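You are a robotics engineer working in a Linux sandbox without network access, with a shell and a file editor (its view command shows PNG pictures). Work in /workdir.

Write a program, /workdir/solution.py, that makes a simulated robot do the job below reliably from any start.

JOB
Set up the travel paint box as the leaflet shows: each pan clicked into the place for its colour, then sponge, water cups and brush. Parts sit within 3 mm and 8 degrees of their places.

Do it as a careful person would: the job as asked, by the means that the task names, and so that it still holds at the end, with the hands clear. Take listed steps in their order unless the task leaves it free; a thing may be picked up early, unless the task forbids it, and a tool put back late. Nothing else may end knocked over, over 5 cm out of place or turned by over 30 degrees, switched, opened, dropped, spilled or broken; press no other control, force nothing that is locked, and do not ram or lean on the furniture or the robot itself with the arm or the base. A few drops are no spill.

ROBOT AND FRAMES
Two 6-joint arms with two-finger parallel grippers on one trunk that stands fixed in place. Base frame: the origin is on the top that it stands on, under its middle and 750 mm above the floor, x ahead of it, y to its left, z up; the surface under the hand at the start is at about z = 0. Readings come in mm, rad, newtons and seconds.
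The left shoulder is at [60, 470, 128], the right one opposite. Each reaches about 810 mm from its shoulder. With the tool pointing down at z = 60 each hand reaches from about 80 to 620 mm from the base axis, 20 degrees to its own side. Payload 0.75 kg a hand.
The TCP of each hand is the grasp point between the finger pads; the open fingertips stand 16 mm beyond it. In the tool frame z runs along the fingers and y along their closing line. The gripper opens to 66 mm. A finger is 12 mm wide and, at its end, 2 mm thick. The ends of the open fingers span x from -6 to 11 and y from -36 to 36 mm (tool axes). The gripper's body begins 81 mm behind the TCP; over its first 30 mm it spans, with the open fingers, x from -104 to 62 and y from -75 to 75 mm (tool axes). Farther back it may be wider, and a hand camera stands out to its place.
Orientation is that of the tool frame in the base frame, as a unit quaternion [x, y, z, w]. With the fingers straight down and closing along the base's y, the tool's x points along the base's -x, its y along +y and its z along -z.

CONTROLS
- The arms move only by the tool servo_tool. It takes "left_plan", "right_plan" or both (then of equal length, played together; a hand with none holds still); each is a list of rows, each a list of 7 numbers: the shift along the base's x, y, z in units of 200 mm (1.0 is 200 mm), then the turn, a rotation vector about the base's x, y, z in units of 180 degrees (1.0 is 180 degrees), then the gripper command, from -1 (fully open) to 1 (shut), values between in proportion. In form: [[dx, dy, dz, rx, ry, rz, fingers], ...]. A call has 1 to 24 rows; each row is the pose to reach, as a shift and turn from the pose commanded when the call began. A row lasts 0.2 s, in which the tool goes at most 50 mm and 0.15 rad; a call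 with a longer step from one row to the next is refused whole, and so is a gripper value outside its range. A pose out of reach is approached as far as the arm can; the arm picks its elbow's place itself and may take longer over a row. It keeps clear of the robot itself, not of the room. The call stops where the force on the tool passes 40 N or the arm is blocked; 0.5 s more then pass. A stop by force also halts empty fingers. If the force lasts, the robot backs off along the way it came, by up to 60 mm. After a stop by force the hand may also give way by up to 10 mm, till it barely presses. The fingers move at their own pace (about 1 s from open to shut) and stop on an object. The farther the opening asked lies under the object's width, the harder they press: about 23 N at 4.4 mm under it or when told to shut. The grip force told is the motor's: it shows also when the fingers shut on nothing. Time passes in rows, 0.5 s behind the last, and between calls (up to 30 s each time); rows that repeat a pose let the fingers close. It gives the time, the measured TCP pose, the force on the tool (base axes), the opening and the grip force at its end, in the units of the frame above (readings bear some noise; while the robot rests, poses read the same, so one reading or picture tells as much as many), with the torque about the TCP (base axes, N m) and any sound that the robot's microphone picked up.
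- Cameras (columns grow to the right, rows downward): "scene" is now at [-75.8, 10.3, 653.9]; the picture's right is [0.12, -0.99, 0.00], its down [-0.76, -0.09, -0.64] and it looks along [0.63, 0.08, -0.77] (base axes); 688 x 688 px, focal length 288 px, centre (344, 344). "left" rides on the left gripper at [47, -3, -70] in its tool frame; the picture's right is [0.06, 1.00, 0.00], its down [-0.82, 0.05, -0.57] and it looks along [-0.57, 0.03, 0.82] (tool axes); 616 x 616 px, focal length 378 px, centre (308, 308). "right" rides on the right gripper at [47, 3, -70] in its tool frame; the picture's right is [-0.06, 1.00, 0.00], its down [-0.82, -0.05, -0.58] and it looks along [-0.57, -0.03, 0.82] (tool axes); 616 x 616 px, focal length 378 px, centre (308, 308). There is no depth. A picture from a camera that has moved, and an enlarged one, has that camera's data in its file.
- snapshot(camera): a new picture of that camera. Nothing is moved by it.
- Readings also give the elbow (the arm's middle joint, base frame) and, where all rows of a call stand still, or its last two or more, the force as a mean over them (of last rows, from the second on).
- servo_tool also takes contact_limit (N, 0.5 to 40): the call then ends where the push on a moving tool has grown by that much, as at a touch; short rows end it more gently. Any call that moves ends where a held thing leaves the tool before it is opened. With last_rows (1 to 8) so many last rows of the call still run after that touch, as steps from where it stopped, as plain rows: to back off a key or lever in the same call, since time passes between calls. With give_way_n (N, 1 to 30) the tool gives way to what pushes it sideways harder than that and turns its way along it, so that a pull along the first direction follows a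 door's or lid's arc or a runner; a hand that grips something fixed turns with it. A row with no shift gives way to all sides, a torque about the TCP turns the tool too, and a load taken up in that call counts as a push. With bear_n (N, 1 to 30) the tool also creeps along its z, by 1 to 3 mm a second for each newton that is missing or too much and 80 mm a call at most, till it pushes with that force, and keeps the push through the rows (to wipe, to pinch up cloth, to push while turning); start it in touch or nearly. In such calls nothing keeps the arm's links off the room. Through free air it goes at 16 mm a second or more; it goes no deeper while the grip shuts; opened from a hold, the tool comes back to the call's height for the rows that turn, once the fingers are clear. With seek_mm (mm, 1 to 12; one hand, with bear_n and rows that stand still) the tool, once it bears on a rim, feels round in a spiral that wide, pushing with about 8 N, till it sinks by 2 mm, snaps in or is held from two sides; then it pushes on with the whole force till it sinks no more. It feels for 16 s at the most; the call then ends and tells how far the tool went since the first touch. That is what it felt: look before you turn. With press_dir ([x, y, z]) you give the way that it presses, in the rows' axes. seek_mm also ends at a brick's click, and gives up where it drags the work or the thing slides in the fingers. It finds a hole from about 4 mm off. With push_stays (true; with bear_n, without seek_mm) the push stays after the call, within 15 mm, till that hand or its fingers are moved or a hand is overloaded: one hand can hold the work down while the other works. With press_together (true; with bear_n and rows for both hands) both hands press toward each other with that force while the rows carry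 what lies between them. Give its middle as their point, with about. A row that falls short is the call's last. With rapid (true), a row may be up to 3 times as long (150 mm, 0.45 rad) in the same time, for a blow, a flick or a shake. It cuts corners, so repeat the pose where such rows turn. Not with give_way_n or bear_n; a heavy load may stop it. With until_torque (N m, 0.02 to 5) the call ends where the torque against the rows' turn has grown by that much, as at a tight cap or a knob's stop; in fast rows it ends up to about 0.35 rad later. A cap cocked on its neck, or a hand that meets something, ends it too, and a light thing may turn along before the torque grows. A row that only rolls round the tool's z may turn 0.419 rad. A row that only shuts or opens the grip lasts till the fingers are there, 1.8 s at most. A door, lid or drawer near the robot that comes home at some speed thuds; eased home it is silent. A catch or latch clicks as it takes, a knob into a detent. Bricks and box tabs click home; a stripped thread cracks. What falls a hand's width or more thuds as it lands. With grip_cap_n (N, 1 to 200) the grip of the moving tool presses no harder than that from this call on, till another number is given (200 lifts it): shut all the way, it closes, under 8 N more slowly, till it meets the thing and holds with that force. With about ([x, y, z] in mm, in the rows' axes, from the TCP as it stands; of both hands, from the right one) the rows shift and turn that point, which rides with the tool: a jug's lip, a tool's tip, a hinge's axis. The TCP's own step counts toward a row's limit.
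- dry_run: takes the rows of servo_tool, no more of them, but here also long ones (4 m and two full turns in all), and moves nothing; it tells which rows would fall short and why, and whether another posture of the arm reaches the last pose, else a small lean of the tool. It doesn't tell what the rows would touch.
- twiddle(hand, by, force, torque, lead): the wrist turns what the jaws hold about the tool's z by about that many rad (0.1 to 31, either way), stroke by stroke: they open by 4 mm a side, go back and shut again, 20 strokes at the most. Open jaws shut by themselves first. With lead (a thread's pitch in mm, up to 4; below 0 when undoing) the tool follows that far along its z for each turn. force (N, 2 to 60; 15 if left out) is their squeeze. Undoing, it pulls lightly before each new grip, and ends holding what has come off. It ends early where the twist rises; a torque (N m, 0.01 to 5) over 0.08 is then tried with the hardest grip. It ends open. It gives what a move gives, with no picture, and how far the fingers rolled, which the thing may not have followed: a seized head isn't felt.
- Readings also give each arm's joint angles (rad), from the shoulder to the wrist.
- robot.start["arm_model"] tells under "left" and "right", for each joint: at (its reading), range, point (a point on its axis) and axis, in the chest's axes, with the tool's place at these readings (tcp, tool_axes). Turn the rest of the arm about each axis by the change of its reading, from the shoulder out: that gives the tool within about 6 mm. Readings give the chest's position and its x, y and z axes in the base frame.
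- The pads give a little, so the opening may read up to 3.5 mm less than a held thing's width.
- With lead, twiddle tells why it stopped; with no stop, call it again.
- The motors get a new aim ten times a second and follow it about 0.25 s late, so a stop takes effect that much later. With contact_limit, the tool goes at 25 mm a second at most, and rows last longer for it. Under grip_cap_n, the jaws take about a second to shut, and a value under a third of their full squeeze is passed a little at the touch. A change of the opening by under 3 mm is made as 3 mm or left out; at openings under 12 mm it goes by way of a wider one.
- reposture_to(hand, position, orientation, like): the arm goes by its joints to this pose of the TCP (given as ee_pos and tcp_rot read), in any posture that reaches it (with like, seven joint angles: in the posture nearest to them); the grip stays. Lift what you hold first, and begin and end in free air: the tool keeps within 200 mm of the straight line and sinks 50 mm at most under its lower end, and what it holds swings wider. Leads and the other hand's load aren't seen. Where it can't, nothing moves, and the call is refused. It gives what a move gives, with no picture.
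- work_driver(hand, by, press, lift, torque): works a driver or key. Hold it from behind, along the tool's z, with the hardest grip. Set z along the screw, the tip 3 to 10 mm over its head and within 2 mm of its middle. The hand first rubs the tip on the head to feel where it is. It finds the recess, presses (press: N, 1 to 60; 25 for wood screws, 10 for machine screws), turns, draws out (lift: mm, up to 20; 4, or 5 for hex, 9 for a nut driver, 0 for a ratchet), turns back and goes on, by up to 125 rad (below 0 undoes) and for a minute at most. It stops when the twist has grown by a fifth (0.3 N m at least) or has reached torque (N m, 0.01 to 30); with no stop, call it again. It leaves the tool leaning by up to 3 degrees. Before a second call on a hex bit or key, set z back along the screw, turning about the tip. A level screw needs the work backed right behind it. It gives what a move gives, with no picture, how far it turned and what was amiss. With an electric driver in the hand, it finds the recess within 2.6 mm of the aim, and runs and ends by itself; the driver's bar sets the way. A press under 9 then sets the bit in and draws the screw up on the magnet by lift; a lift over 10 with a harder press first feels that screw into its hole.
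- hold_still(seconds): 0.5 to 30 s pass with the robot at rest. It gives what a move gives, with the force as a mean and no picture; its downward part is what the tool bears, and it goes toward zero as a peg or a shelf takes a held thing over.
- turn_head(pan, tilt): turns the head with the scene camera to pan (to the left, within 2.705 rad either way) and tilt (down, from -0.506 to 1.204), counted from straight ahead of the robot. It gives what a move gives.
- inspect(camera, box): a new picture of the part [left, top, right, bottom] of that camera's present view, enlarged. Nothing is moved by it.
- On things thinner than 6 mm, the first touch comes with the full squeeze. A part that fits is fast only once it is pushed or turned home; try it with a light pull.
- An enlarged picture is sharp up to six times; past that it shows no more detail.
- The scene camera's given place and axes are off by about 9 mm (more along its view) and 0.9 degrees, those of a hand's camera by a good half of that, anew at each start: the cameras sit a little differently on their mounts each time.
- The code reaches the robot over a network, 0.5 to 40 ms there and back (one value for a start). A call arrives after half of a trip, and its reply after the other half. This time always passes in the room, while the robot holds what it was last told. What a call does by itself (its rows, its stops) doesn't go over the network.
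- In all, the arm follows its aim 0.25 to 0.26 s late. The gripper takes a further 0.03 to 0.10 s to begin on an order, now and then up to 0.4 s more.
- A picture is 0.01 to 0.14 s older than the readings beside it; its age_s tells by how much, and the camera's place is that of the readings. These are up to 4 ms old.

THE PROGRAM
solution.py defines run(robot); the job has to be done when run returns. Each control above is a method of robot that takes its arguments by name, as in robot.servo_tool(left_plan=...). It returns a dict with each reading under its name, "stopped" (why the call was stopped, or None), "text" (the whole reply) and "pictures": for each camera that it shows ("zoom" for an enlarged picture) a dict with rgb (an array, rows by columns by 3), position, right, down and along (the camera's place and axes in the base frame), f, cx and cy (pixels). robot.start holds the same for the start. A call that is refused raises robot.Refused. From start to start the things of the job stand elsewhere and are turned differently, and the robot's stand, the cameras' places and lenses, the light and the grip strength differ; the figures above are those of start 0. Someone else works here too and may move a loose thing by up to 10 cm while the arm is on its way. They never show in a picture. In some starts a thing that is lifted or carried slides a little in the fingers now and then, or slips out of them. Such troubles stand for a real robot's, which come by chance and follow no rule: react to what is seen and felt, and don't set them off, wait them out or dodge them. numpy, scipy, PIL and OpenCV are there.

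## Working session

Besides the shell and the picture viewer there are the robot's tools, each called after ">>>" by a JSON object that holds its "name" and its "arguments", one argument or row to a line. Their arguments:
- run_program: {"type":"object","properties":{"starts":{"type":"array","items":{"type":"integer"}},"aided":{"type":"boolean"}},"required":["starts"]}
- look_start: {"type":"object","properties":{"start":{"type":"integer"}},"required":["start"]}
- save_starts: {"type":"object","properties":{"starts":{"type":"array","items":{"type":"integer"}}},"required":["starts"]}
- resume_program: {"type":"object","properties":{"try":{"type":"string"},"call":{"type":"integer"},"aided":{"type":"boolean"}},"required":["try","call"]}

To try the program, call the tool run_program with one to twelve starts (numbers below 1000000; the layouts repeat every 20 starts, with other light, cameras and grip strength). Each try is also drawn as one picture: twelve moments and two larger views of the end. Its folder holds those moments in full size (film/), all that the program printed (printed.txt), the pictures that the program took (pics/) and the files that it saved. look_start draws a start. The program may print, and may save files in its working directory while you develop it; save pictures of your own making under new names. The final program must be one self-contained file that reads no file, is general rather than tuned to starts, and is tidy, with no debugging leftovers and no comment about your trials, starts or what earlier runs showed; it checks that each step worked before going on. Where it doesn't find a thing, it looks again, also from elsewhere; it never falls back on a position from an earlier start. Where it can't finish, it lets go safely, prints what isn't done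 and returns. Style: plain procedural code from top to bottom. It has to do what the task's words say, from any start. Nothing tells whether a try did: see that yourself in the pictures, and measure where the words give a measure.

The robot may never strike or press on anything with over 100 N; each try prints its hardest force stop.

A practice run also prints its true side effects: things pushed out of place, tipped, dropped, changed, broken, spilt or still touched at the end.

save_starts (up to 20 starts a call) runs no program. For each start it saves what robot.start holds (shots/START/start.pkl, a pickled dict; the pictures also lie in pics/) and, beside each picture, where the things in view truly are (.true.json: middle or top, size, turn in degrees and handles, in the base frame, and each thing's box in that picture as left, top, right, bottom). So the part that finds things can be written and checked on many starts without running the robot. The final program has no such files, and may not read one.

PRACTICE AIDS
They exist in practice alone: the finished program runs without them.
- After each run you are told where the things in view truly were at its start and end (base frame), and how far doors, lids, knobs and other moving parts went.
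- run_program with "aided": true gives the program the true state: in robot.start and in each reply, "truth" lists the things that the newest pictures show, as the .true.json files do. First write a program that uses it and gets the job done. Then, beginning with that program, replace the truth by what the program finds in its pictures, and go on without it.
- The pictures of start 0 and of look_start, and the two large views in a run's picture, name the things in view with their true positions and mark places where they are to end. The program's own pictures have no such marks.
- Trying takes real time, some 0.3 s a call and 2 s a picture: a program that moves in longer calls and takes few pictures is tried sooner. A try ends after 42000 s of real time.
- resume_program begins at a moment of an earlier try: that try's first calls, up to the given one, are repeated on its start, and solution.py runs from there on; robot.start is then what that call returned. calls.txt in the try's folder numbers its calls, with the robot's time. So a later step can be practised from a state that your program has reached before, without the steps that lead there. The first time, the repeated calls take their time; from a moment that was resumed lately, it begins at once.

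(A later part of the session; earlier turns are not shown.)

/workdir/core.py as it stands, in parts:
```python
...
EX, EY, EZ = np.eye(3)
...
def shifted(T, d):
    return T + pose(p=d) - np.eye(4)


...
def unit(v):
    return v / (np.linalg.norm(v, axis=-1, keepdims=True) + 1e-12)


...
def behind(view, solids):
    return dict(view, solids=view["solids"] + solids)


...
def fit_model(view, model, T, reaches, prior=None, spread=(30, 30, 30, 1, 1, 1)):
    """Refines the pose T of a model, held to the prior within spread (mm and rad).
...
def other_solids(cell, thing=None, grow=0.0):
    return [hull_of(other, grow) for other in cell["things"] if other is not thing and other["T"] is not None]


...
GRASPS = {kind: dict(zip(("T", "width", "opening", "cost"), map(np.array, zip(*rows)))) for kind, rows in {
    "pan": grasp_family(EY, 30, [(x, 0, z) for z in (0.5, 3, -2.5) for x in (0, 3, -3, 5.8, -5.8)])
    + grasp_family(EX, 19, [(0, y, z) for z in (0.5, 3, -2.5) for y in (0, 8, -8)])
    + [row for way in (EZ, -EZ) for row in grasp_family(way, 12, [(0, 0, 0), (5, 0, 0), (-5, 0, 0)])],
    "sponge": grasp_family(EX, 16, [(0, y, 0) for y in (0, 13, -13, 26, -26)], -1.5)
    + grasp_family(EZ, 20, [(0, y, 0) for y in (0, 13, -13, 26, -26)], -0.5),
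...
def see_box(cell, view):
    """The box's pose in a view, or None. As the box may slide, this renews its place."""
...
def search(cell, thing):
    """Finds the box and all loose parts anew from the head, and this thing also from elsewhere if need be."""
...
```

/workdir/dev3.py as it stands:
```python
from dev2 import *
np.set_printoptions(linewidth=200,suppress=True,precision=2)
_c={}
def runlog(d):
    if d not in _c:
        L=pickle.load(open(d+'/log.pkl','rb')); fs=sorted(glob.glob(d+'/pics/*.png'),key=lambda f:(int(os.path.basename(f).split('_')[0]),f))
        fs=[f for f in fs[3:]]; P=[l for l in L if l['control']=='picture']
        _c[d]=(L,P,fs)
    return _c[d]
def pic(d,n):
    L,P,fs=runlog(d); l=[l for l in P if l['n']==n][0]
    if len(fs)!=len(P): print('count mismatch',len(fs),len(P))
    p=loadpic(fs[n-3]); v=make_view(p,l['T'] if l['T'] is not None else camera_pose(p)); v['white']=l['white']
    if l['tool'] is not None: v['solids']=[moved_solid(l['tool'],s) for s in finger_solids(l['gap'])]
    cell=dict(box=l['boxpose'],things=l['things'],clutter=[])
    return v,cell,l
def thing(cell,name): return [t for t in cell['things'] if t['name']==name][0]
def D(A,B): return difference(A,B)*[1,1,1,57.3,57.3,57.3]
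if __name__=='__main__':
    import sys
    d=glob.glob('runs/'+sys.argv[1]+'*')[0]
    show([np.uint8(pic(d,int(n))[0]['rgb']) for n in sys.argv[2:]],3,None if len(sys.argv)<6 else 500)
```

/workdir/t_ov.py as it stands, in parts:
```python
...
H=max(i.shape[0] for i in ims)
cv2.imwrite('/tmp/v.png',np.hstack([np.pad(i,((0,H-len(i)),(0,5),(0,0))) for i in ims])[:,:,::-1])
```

>>> {"name": "run_program", "arguments": {
  "starts": [42,44,46,47,48,49]
}}

```text
start 42: the program ran to its end; ended at 924 s after 453 calls; force stops 0; side effects: none; picture: runs/018_start42/film.png
truly, at the start (base frame, mm): firm sponge block middle [367.0, 395.0, 23.0], turned 68.0 degrees; small water cup middle [199.0, -102.0, 27.0], turned -96.0 degrees; small water cup middle [268.0, -70.0, 27.0], turned 75.0 degrees; short travel brush middle [466.0, -122.0, 28.0], turned -90.0 degrees; white full pan middle [318.0, -196.0, 19.0], turned 6.0 degrees; yellow full pan middle [480.0, 328.0, 19.0], turned -98.0 degrees; orange full pan middle [544.0, -161.0, 19.0], turned 118.0 degrees; red full pan middle [203.0, 368.0, 19.0], turned -18.0 degrees; pink full pan middle [195.0, 37.0, 19.0], turned -6.0 degrees; purple full pan middle [386.0, -209.0, 19.0], turned -127.0 degrees; blue full pan middle [196.0, 267.0, 19.0], turned 73.0 degrees; teal full pan middle [370.0, -150.0, 19.0], turned 3.0 degrees; green full pan middle [205.0, -209.0, 19.0], turned -116.0 degrees; brown full pan middle [451.0, 391.0, 19.0], turned 67.0 degrees; grey full pan middle [420.0, 348.0, 19.0], turned -97.0 degrees; black full pan middle [175.0, -53.0, 10.0], turned 145.0 degrees
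truly, at the end (base frame, mm): firm sponge block middle [292.0, 185.0, 25.0], turned 91.0 degrees; small water cup middle [319.0, -1.0, 30.0], turned -97.0 degrees; small water cup middle [265.0, -1.0, 30.0], turned 118.0 degrees; short travel brush middle [292.0, 93.0, 30.0], turned -90.0 degrees; white full pan middle [319.0, 152.0, 21.0], turned -90.0 degrees; yellow full pan middle [319.0, 130.0, 21.0], turned -90.0 degrees; orange full pan middle [319.0, 107.0, 21.0], turned 90.0 degrees; red full pan middle [319.0, 84.0, 21.0], turned -90.0 degrees; pink full pan middle [319.0, 61.0, 21.0], turned -90.0 degrees; purple full pan middle [319.0, 38.0, 21.0], turned -90.0 degrees; blue full pan middle [265.0, 153.0, 21.0], turned 90.0 degrees; teal full pan middle [265.0, 130.0, 21.0], turned -90.0 degrees; green full pan middle [265.0, 107.0, 21.0], turned 89.0 degrees; brown full pan middle [265.0, 84.0, 21.0], turned 90.0 degrees; grey full pan middle [265.0, 61.0, 21.0], turned -90.0 degrees; black full pan middle [265.0, 39.0, 21.0], turned 90.0 degrees
The paint box is set up.
calls 449 real 985 cpu 116

start 44: the program ran to its end; ended at 1011 s after 474 calls; force stops 0; side effects: none; picture: runs/018_start44/film.png
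truly, at the start (base frame, mm): firm sponge block middle [440.0, 301.0, 23.0], turned -169.0 degrees; small water cup middle [427.0, -65.0, 27.0], turned 77.0 degrees; small water cup middle [273.0, -182.0, 27.0], turned 90.0 degrees; short travel brush middle [466.0, -122.0, 28.0], turned -90.0 degrees; white full pan middle [513.0, -204.0, 19.0], turned -6.0 degrees; yellow full pan middle [233.0, 290.0, 19.0], turned 98.0 degrees; orange full pan middle [167.0, -50.0, 10.0], turned -167.0 degrees; red full pan middle [272.0, 370.0, 19.0], turned 47.0 degrees; pink full pan middle [391.0, 299.0, 19.0], turned 140.0 degrees; purple full pan middle [406.0, -141.0, 19.0], turned 176.0 degrees; blue full pan middle [425.0, 419.0, 10.0], turned 126.0 degrees; teal full pan middle [433.0, -240.0, 6.0], turned -178.0 degrees; green full pan middle [177.0, -91.0, 12.0], turned -122.0 degrees; brown full pan middle [206.0, 355.0, 19.0], turned 103.0 degrees; grey full pan middle [171.0, 108.0, 10.0], turned 0.0 degrees; black full pan middle [208.0, -239.0, 6.0], turned 14.0 degrees
truly, at the end (base frame, mm): firm sponge block middle [291.0, 185.0, 25.0], turned -90.0 degrees; small water cup middle [262.0, -1.0, 30.0], turned 76.0 degrees; small water cup middle [317.0, -1.0, 30.0], turned 85.0 degrees; short travel brush middle [291.0, 95.0, 30.0], turned -90.0 degrees; white full pan middle [318.0, 152.0, 21.0], turned 90.0 degrees; yellow full pan middle [317.0, 129.0, 21.0], turned 90.0 degrees; orange full pan middle [317.0, 107.0, 21.0], turned -91.0 degrees; red full pan middle [317.0, 84.0, 21.0], turned 90.0 degrees; pink full pan middle [317.0, 61.0, 21.0], turned 90.0 degrees; purple full pan middle [317.0, 38.0, 21.0], turned -91.0 degrees; blue full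 pan middle [264.0, 153.0, 21.0], turned 90.0 degrees; teal full pan middle [263.0, 130.0, 21.0], turned -91.0 degrees; green full pan middle [263.0, 107.0, 21.0], turned -90.0 degrees; brown full pan middle [263.0, 84.0, 21.0], turned 90.0 degrees; grey full pan middle [263.0, 61.0, 21.0], turned -90.0 degrees; black full pan middle [263.0, 39.0, 21.0], turned 90.0 degrees
The paint box is set up.
calls 466 real 1074 cpu 124

start 46: the program ran to its end; ended at 1070 s after 495 calls; force stops 0; side effects: none; picture: runs/018_start46/film.png
truly, at the start (base frame, mm): firm sponge block middle [471.0, 359.0, 23.0], turned -134.0 degrees; small water cup middle [427.0, -146.0, 27.0], turned 95.0 degrees; small water cup middle [245.0, -126.0, 27.0], turned -49.0 degrees; short travel brush middle [466.0, -122.0, 28.0], turned -90.0 degrees; white full pan middle [413.0, -213.0, 19.0], turned 132.0 degrees; yellow full pan middle [303.0, 239.0, 19.0], turned -105.0 degrees; orange full pan middle [346.0, -146.0, 19.0], turned -139.0 degrees; red full pan middle [389.0, 422.0, 10.0], turned 141.0 degrees; pink full pan middle [179.0, 120.0, 10.0], turned -167.0 degrees; purple full pan middle [193.0, 6.0, 19.0], turned 97.0 degrees; blue full pan middle [237.0, 327.0, 19.0], turned -38.0 degrees; teal full pan middle [554.0, -165.0, 19.0], turned 110.0 degrees; green full pan middle [338.0, -234.0, 12.0], turned -3.0 degrees; brown full pan middle [302.0, 368.0, 19.0], turned 11.0 degrees; grey full pan middle [358.0, 322.0, 19.0], turned -108.0 degrees; black full pan middle [326.0, -97.0, 19.0], turned 112.0 degrees
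truly, at the end (base frame, mm): firm sponge block middle [292.0, 186.0, 25.0], turned -89.0 degrees; small water cup middle [264.0, -1.0, 30.0], turned 83.0 degrees; small water cup middle [318.0, -1.0, 30.0], turned -54.0 degrees; short travel brush middle [291.0, 92.0, 30.0], turned -90.0 degrees; white full pan middle [318.0, 153.0, 21.0], turned -91.0 degrees; yellow full pan middle [318.0, 130.0, 21.0], turned -90.0 degrees; orange full pan middle [318.0, 107.0, 21.0], turned 91.0 degrees; red full pan middle [318.0, 84.0, 21.0], turned 90.0 degrees; pink full pan middle [318.0, 62.0, 21.0], turned 90.0 degrees; purple full pan middle [318.0, 39.0, 21.0], turned 90.0 degrees; blue full pan middle [264.0, 153.0, 21.0], turned -90.0 degrees; teal full pan middle [264.0, 130.0, 21.0], turned 90.0 degrees; green full pan middle [264.0, 107.0, 21.0], turned -90.0 degrees; brown full pan middle [264.0, 84.0, 21.0], turned 90.0 degrees; grey full pan middle [264.0, 62.0, 21.0], turned -90.0 degrees; black full pan middle [264.0, 39.0, 21.0], turned -91.0 degrees
Not done: brush
calls 493 real 1113 cpu 151

start 47: the program ran to its end; ended at 804 s after 413 calls; force stops 0; side effects: none; picture: runs/018_start47/film.png
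truly, at the start (base frame, mm): firm sponge block middle [378.0, 299.0, 23.0], turned 173.0 degrees; small water cup middle [299.0, -88.0, 27.0], turned 137.0 degrees; small water cup middle [370.0, -141.0, 27.0], turned -178.0 degrees; short travel brush middle [466.0, -122.0, 28.0], turned -90.0 degrees; white full pan middle [203.0, -138.0, 19.0], turned 108.0 degrees; yellow full pan middle [246.0, 413.0, 6.0], turned 92.0 degrees; orange full pan middle [198.0, 94.0, 19.0], turned 34.0 degrees; red full pan middle [258.0, 266.0, 19.0], turned 43.0 degrees; pink full pan middle [174.0, 229.0, 10.0], turned -47.0 degrees; purple full pan middle [179.0, 159.0, 12.0], turned 91.0 degrees; blue full pan middle [434.0, 257.0, 19.0], turned -132.0 degrees; teal full pan middle [174.0, -11.0, 6.0], turned 6.0 degrees; green full pan middle [410.0, -240.0, 10.0], turned -149.0 degrees; brown full pan middle [454.0, 345.0, 19.0], turned -99.0 degrees; grey full pan middle [281.0, 374.0, 19.0], turned 118.0 degrees; black full pan middle [206.0, -65.0, 19.0], turned -145.0 degrees
truly, at the end (base frame, mm): firm sponge block middle [291.0, 184.0, 25.0], turned -90.0 degrees; small water cup middle [265.0, -2.0, 30.0], turned 161.0 degrees; small water cup middle [320.0, -2.0, 30.0], turned -154.0 degrees; short travel brush middle [292.0, 94.0, 30.0], turned -89.0 degrees; white full pan middle [319.0, 152.0, 21.0], turned 91.0 degrees; yellow full pan middle [319.0, 129.0, 21.0], turned 91.0 degrees; orange full pan middle [319.0, 106.0, 21.0], turned 90.0 degrees; red full pan middle [319.0, 84.0, 21.0], turned 90.0 degrees; pink full pan middle [319.0, 61.0, 21.0], turned 91.0 degrees; purple full pan middle [319.0, 38.0, 21.0], turned -89.0 degrees; blue full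 pan middle [265.0, 152.0, 21.0], turned 90.0 degrees; teal full pan middle [265.0, 129.0, 21.0], turned -90.0 degrees; green full pan middle [265.0, 106.0, 21.0], turned 91.0 degrees; brown full pan middle [265.0, 83.0, 21.0], turned -90.0 degrees; grey full pan middle [265.0, 60.0, 21.0], turned 90.0 degrees; black full pan middle [265.0, 38.0, 21.0], turned -88.0 degrees
The paint box is set up.
calls 407 real 875 cpu 85

start 48: the program ran to its end; ended at 935 s after 462 calls; force stops 0; side effects: none; picture: runs/018_start48/film.png
truly, at the start (base frame, mm): firm sponge block middle [169.0, 204.0, 8.0], turned -167.0 degrees; small water cup middle [406.0, -255.0, 27.0], turned -61.0 degrees; small water cup middle [535.0, -299.0, 27.0], turned -126.0 degrees; short travel brush middle [466.0, -222.0, 28.0], turned -90.0 degrees; white full pan middle [268.0, -197.0, 19.0], turned -123.0 degrees; yellow full pan middle [387.0, 154.0, 19.0], turned 161.0 degrees; orange full pan middle [379.0, -329.0, 14.0], turned 180.0 degrees; red full pan middle [307.0, 259.0, 19.0], turned -165.0 degrees; pink full pan middle [181.0, 315.0, 6.0], turned 148.0 degrees; purple full pan middle [330.0, -209.0, 19.0], turned 15.0 degrees; blue full pan middle [389.0, 296.0, 19.0], turned -174.0 degrees; teal full pan middle [183.0, -330.0, 6.0], turned -135.0 degrees; green full pan middle [200.0, -245.0, 19.0], turned -36.0 degrees; brown full pan middle [479.0, 227.0, 19.0], turned 17.0 degrees; grey full pan middle [466.0, 278.0, 19.0], turned 152.0 degrees; black full pan middle [206.0, -173.0, 19.0], turned -106.0 degrees
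truly, at the end (base frame, mm): firm sponge block middle [294.0, 84.0, 25.0], turned 89.0 degrees; small water cup middle [265.0, -101.0, 30.0], turned -30.0 degrees; small water cup middle [319.0, -103.0, 30.0], turned -37.0 degrees; short travel brush middle [293.0, -5.0, 30.0], turned -91.0 degrees; white full pan middle [320.0, 52.0, 21.0], turned 89.0 degrees; yellow full pan middle [320.0, 29.0, 21.0], turned 89.0 degrees; orange full pan middle [320.0, 6.0, 21.0], turned -91.0 degrees; red full pan middle [320.0, -17.0, 21.0], turned 89.0 degrees; pink full pan middle [319.0, -39.0, 21.0], turned -91.0 degrees; purple full pan middle [319.0, -62.0, 21.0], turned -91.0 degrees; blue full pan middle [266.0, 52.0, 21.0], turned 90.0 degrees; teal full pan middle [266.0, 30.0, 21.0], turned 90.0 degrees; green full pan middle [266.0, 7.0, 21.0], turned -91.0 degrees; brown full pan middle [266.0, -16.0, 21.0], turned -91.0 degrees; grey full pan middle [265.0, -39.0, 21.0], turned 89.0 degrees; black full pan middle [265.0, -62.0, 21.0], turned -91.0 degrees
The paint box is set up.
calls 456 real 984 cpu 98

start 49: the program ran to its end; ended at 863 s after 421 calls; force stops 0; side effects: none; picture: runs/018_start49/film.png
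truly, at the start (base frame, mm): firm sponge block middle [467.0, 221.0, 23.0], turned 135.0 degrees; small water cup middle [425.0, -182.0, 27.0], turned -173.0 degrees; small water cup middle [196.0, -231.0, 27.0], turned -56.0 degrees; short travel brush middle [467.0, -222.0, 28.0], turned -90.0 degrees; white full pan middle [257.0, -239.0, 19.0], turned -98.0 degrees; yellow full pan middle [331.0, 176.0, 19.0], turned -175.0 degrees; orange full pan middle [201.0, -31.0, 19.0], turned 163.0 degrees; red full pan middle [173.0, 297.0, 10.0], turned 175.0 degrees; pink full pan middle [302.0, 294.0, 19.0], turned 38.0 degrees; purple full pan middle [220.0, -178.0, 19.0], turned -27.0 degrees; blue full pan middle [420.0, 152.0, 19.0], turned -59.0 degrees; teal full pan middle [429.0, -268.0, 19.0], turned -99.0 degrees; green full pan middle [406.0, -310.0, 19.0], turned 106.0 degrees; brown full pan middle [208.0, 233.0, 19.0], turned 177.0 degrees; grey full pan middle [450.0, 286.0, 19.0], turned -165.0 degrees; black full pan middle [361.0, -202.0, 19.0], turned 91.0 degrees
truly, at the end (base frame, mm): firm sponge block middle [294.0, 84.0, 25.0], turned 90.0 degrees; small water cup middle [266.0, -102.0, 30.0], turned -162.0 degrees; small water cup middle [320.0, -102.0, 30.0], turned -67.0 degrees; short travel brush middle [293.0, -6.0, 30.0], turned -90.0 degrees; white full pan middle [320.0, 52.0, 21.0], turned 89.0 degrees; yellow full pan middle [320.0, 29.0, 21.0], turned -90.0 degrees; orange full pan middle [320.0, 6.0, 21.0], turned 91.0 degrees; red full pan middle [320.0, -17.0, 21.0], turned 90.0 degrees; pink full pan middle [320.0, -40.0, 21.0], turned 90.0 degrees; purple full pan middle [320.0, -62.0, 21.0], turned -91.0 degrees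; blue full pan middle [266.0, 52.0, 21.0], turned -90.0 degrees; teal full pan middle [266.0, 29.0, 21.0], turned 90.0 degrees; green full pan middle [266.0, 6.0, 21.0], turned 90.0 degrees; brown full pan middle [266.0, -17.0, 21.0], turned -90.0 degrees; grey full pan middle [266.0, -39.0, 21.0], turned 90.0 degrees; black full pan middle [266.0, -62.0, 21.0], turned 90.0 degrees
The paint box is set up.
calls 419 real 893 cpu 87
```

```bash
cd /workdir; python summ.py 018 | cut -c1-170; awk '/INSTALL front cup/{f=1} f' runs/018_start46/trace.txt | grep -v "clutter\|seated? [^b]\|seated? b[a-q]\|seated? brown" | cut -c1-130 | head -70
```

```text
===== runs/018_start42 The paint box is set up. | calls 449 real 985 cpu 116
   orange True picks=2 lowers=3 pics ['52']
   white True picks=2 lowers=3 pics ['60']
   black True picks=3 lowers=4 pics ['68']
   teal True picks=2 lowers=4 clickfail=1 unseated=3 pics ['84']
===== runs/018_start44 The paint box is set up. | calls 466 real 1074 cpu 124
   orange True picks=2 lowers=4 pics ['50']
   white True picks=2 lowers=3 pics ['59']
   teal True picks=2 lowers=3 pics ['77']
   grey True picks=3 lowers=5 pics ['85']
   green True picks=1 lowers=2 unseated=1 pics ['97']
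   blue True picks=2 lowers=3 pics ['102']
===== runs/018_start46 Not done: brush | calls 493 real 1113 cpu 151
   red True picks=2 lowers=3 pics ['37']
   pink True picks=3 lowers=4 pics ['50']
   white True picks=2 pickfail=1 lowers=3 notthere=1 search=1 pics ['66']
   green True picks=2 lowers=3 pics ['104']
   == CHECK clicks 12 loose 1 unseated=1 pics []
   brush True pickfail=1 unseated=1 pics ['137']
   == CHECK clicks 12 loose 1 unseated=1 pics []
   brush True pickfail=1 unseated=1 pics ['140']
   == CHECK clicks 12 loose 1 unseated=1 pics []
   brush True pickfail=1 unseated=1 pics ['143']
   == CHECK clicks 12 loose 1 unseated=1 pics []
===== runs/018_start47 The paint box is set up. | calls 407 real 875 cpu 85
   pink True picks=2 lowers=3 pics ['47']
   green True picks=2 lowers=4 pics ['85']
   brush True picks=1 lowers=2 unseated=1 pics ['114']
===== runs/018_start48 The paint box is set up. | calls 456 real 984 cpu 98
   orange True picks=2 lowers=3 pics ['52']
   sponge True picks=3 pickfail=1 lowers=4 notthere=1 search=1 reach=2 pics ['96']
===== runs/018_start49 The paint box is set up. | calls 419 real 893 cpu 87
   red True picks=3 lowers=4 pics ['37']
== INSTALL front cup True cpu 1 real 1037
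        travel right True [ 1.  -0.8 -2.  -0.2  0.1 -0. ]
      box [ 0.  -0.3 -0.3  0.1 -0.2  0.1] share 0.75 len 3210
== CHECK clicks 12 loose 1
 plan brush  cpu 0 call 449 t=971
        travel right True [ 1.1 -0.1  1.3  0.2 -0.2 -0.3]
    look pic 132 brush moved [-1.3  1.   0.3  1.  -0.   0.2] at [ 464.  -123.    28.5] tilt 89 share 0.63 len 233 col 0.16
        gap 15.5 -> 16.6 0.0
        move True [ 0.8 -0.1  0.8 -0.1 -0.3 -0.4] F [ 2.  -0.4  0.9] z 42
        gap 0 -> 7.6 22.7
        move True [ 0.9 -0.3  1.5  0.1  0.   0.1] F [-0.9 -0.6 -2.4] z 67
  PICK brush right w8 o15 tilt 11>10 final cost 3.6 gap 7.6
        travel right True [ 0.6 -1.6 -0.6  0.1  0.1  0.1]
    held pic 133 [ 1.2  0.  -1.9  0.   0.9  0. ] share 0.81 len 136 gap 7.6
      box [ 0.1 -0.1  0.7 -0.3 -0.2 -0.1] share 0.77 len 1271
        move True [ 0.  -1.3 -1.7 -0.1  0.  -0. ] F [0.5 2.  1.3] z 52
    held pic 134 [-1.6  0.1  0.5  0.   0.6  0.1] share 0.74 len 139 gap 7.6
      box [ 0.3 -0.2  0.7 -0.2 -0.2 -0.1] share 0.78 len 953
        move True [-0.5  0.4  0.7 -0.1 -0.2 -0. ] F [ 0.9  0.9 12. ] z 42
        gap 14.5 -> 14.8 0.0
        move True [-1.   0.3 -0.4 -0.1  0.2 -0.1] F [ 0.  -0.6 -2.3] z 77
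      box [ 0.1  0.5  0.9 -0.1 -0.1  0.1] share 0.76 len 1553
      seated? brush True [-0.4 -1.  -0.9  0.9 -0.  -0.1] share 0.73 len 232 col 0.22
    look pic 135 brush SEATED
== INSTALL brush True cpu 1 real 1062
        travel right True [ 0.8  0.9 -0.2 -0.   0.   0.1]
      box [-0.2  0.  -0.3  0.2 -0.4  0.1] share 0.72 len 3483
      seated? brush False [ 0.7 -2.1 -1.1  0.8  0.   0.5] share 0.62 len 301 col 0.19
== CHECK clicks 12 loose 1
        travel left True [ 1.2  0.1 -0.8 -0.1  0.1  0.3]
      box [ 0.   0.5  0.6 -0.1 -0.  -0.1] share 0.75 len 1999
      seated? brush False [-0.4 -2.9 -0.3 -0.8  0.  -0.5] share 0.63 len 259 col 0.17
    look pic 137 brush moved [  -0.3   -2.4    0.3   -1.4 -180.     1.1] at [290.5  92.   29.7] tilt 91 share 0.63 len 258 col 0.1
 plan brush  cpu 0 call 469 t=1008
        travel left True [-0.5  0.4 -0.8 -0.   0.1 -0.1]
      box [ 0.2 -0.4  0.7 -0.3 -0.1  0. ] share 0.80 len 1318
      seated? brush True [-0.6 -1.4 -1.   0.9 -0.  -0.2] share 0.79 len 273 col 0.20
    look pic 138 brush SEATED
  PICK brush FAILED
== INSTALL brush True cpu 1 real 1076
        travel left True [-1.4  0.8  1.  -0.2 -0.1  0.2]
      box [-0.2 -0.1 -0.4  0.2 -0.4  0. ] share 0.72 len 3483
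      seated? brush False [ 0.6 -2.1 -1.   0.8  0.   0.5] share 0.62 len 301 col 0.17
== CHECK clicks 12 loose 1
        travel left True [-0.5 -1.2  1.2  0.2 -0.1  0.2]
      box [ 0.2  0.3  0.6 -0.1 -0.1 -0.1] share 0.76 len 2013
      seated? brush False [-0.4 -2.9 -0.4 -0.9  0.  -0.5] share 0.63 len 254 col 0.16
    look pic 140 brush moved [  -0.2   -2.5    0.3   -1.3 -180.     1.1] at [290.7  91.9  29.7] tilt 91 share 0.65 len 246 col 0.1
 plan brush  cpu 0 call 478 t=1030
        travel left True [-0.6 -0.1 -0.5 -0.1  0.1 -0.2]
      box [-0.4 -0.2  0.7 -0.3 -0.1  0.1] share 0.75 len 1612
      seated? brush True [-0.9 -1.7 -0.2  0.5 -0.  -0.3] share 0.75 len 259 col 0.19
    look pic 141 brush SEATED
  PICK brush FAILED
== INSTALL brush True cpu 1 real 1093
        travel left True [-0.7  0.   0.5  0.1  0.4 -0. ]
      box [ 0.2 -0.1 -0.4  0.2 -0.4  0. ] share 0.72 len 3483
      seated? brush False [ 0.4 -2.2 -0.7  0.8  0.   0.5] share 0.61 len 301 col 0.13
== CHECK clicks 12 loose 1
        travel left True [-0.2 -0.3 -0.8 -0.   0.2  0.2]
      box [ 0.3  0.4  0.6 -0.2  0.  -0.1] share 0.75 len 2015
      seated? brush False [-0.3 -2.9 -0.3 -0.8  0.  -0.5] share 0.61 len 259 col 0.18
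    look pic 143 brush moved [  -0.1   -2.4    0.3   -1.3 -180.     1.2] at [290.8  92.   29.7] tilt 91 share 0.62 len 259 col 0.1
 plan brush  cpu 0 call 487 t=1055
        travel left True [ 0.   0.5 -1.1  0.   0.1 -0.2]
      box [-0.1 -0.2  0.7 -0.3 -0.1  0.1] share 0.80 len 1305
      seated? brush True [-0.6 -1.1 -1.4  0.8 -0.  -0.2] share 0.80 len 273 col 0.18
    look pic 144 brush SEATED
  PICK brush FAILED
== INSTALL brush True cpu 1 real 1107
```

```bash
cd /workdir; export OMP_NUM_THREADS=1 OPENBLAS_NUM_THREADS=1; cat > t_a.py <<'E'
from dev3 import *
import re
TR={42:-1.2,44:.9,46:-2.5,47:.5,48:1.4,49:.5}
ims=[]
for s,y in TR.items():
    d=f'runs/018_start{s}'; t=open(d+'/trace.txt').read(); t=t[t.index(' plan brush'):]
    L,P,fs=runlog(d)
    n0=int(re.search(r'look pic (\d+)',t).group(1))
    print(s,'truth',y, re.findall(r'held pic \d+ (\[.*?\])',t), 'grasp miss',re.findall(r'move True (\[.{14})',t)[0],'low',re.findall(r'move True (\[.{14})',t)[3])
    for n in range(n0+3,min(n0+7,P[-1]['n']+1)):
        v,cell,l=pic(d,n); th=thing(cell,'brush'); th['done']=False
        box=see_box(cell,v); Pl=box@th['place']; w=behind(v,other_solids(cell,th,-1.2)); out=[]
        for dz,sz in ((0,1.5),(0,.15),(.5,.15)):
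            Q=shifted(Pl,dz*EZ); T,sh,_=fit_model(w,th['model'],Q,(3,2,1,.6),spread=(3,3,sz,.02,.02,.02) if sz>1 else (3,3,sz,.002,.02,.02)); out.append('%s %.2f'%(D(T,Pl)[:3].round(1),sh))
        print('    ',n,l['camera'],'look dir',unit(Pl[:3,3]-v['T'][:3,3]).round(1),*out)
    if s in (46,48,42):
      for n in (n0+1,n0+2):
        v,cell,l=pic(d,n); th=thing(cell,'brush'); T=[m for m in P if m['n']==n+1][0]['things'][-1]['T'] if n==n0+1 else None
        g=GRASPS['brush']; 
        ims.append(np.uint8(v['rgb'])[90:480,230:420])
cv2.imwrite('/tmp/v.png',cv2.resize(np.hstack(ims),None,fx=1.6,fy=1.6)[...,::-1])
E
timeout 500 python t_a.py
```

```text
42 truth -1.2 ['[-0.6  0.1 -2.   0.  -0.1  0.1]', '[-0.9  0.1 -1.6  0.  -0.2  0.1]', '[-1.2 -0.  -1.8  0.1 -1.1  0.3]'] grasp miss [ 0.3 -0.2  0.6 low [-0.4  1.6  2.1
     127 right look dir [-0.   0.8 -0.6] [-0.8 -0.2  1.5] 0.32 [-0.5  0.1  0. ] 0.30 [-0.7  1.2  0.5] 0.31
     128 right look dir [-0.   0.7 -0.7] [ 0.1  1.2 -0.8] 0.72 [ 0.2  0.7 -0. ] 0.69 [0.2 0.1 0.4] 0.67
     129 scene look dir [ 0.5  0.2 -0.8] [ 0.3 -0.4  0.4] 0.62 [ 0.5 -0.3  0. ] 0.61 [ 0.2 -0.4  0.5] 0.61
44 truth 0.9 ['[ 0.  -0.  -1.   0.   0.1  0.3]', '[-0.9  0.  -0.4  0.   0.2  0.2]'] grasp miss [-0.2 -1.1 -0.7 low [-1.3  0.2  0.5
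     128 right look dir [ 0.   0.7 -0.7] [ 0.6  2.6 -0.6] 0.64 [ 0.6  2.7 -0. ] 0.62 [0.6 2.  0.5] 0.61
     129 scene look dir [ 0.5  0.1 -0.9] [0.9 1.6 0.1] 0.60 [ 0.9  1.7 -0. ] 0.60 [0.6 1.6 0.5] 0.60
46 truth -2.5 ['[ 1.2  0.  -1.9  0.   0.9  0. ]', '[-1.6  0.1  0.5  0.   0.6  0.1]'] grasp miss [ 0.8 -0.1  0.8 low [-0.5  0.4  0.7
     135 right look dir [ 0.   0.7 -0.7] [-0.4 -1.  -0.9] 0.73 [-0.5 -1.5 -0. ] 0.70 [-0.5 -2.   0.4] 0.70
     136 scene look dir [ 0.5  0.1 -0.8] [ 0.7 -2.1 -1.1] 0.61 [ 0.  -2.2 -0. ] 0.60 [-0.3 -2.3  0.5] 0.59
     137 left look dir [ 0.  -0.4 -0.9] [-0.4 -2.9 -0.2] 0.63 [-0.5 -2.8 -0. ] 0.62 [-0.5 -2.8  0.5] 0.61
     138 left look dir [-0.   0.5 -0.9] [-0.6 -1.4 -0.9] 0.79 [-0.5 -1.8 -0. ] 0.77 [-0.5 -2.1  0.4] 0.76
47 truth 0.5 ['[-1.   0.  -0.   0.   0.4  0.2]', '[-1.2  0.   0.3  0.   0.2  0.2]'] grasp miss [ 0.5 -1.5  1.1 low [ 0.2  0.6  1.6
     117 right look dir [ 0.   0.7 -0.7] [ 0.3  2.6 -1.2] 0.61 [ 0.3  2.  -0. ] 0.54 [0.3 1.3 0.5] 0.55
     118 left look dir [ 0.  -0.3 -0.9] [ 0.4  0.4 -0.8] 0.63 [ 0.3  0.7 -0. ] 0.60 [0.3 0.8 0.5] 0.59
     119 scene look dir [ 0.5  0.1 -0.9] [0.5 1.  0.1] 0.53 [ 0.6  1.1 -0. ] 0.53 [0.3 0.9 0.5] 0.52
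48 truth 1.4 ['[ 1.7 -0.   0.5  0.  -0.2  0.2]', '[ 1.7 -0.   0.5  0.  -0.2  0.3]', '[ 1.9 -0.1 -1.2  0.  -1.3  0.4]'] grasp miss [ 0.2  1.1  0.9 low [-0.5  1.4  0.2
     127 right look dir [-0.   0.6 -0.8] [-0.8 -1.   4. ] 0.59 [-0.9 -1.   0.1] 0.41 [-0.9 -1.   0.5] 0.42
     128 right look dir [-0.   0.5 -0.9] [0.1 0.6 0.1] 0.64 [ 0.1  1.8 -0. ] 0.62 [0.1 1.5 0.4] 0.61
     129 scene look dir [ 0.5 -0.  -0.9] [ 0.7  1.3 -0.5] 0.61 [ 0.5  1.3 -0. ] 0.60 [0.2 1.3 0.5] 0.60
49 truth 0.5 ['[-1.   0.  -2.   0.  -0.1  0.1]', '[-1.  -0.  -1.6  0.  -0.3  0.2]'] grasp miss [ 0.1 -1.4 -0.1 low [ 0.4 -0.   1.9
     116 right look dir [ 0.   0.6 -0.8] [ 0.4  0.6 -0.1] 0.70 [ 0.4  1.6 -0. ] 0.67 [0.4 0.9 0.5] 0.66
     117 scene look dir [ 0.5 -0.  -0.9] [ 0.7  0.8 -0.1] 0.48 [ 0.6  0.8 -0. ] 0.48 [0.3 0.8 0.5] 0.47
```

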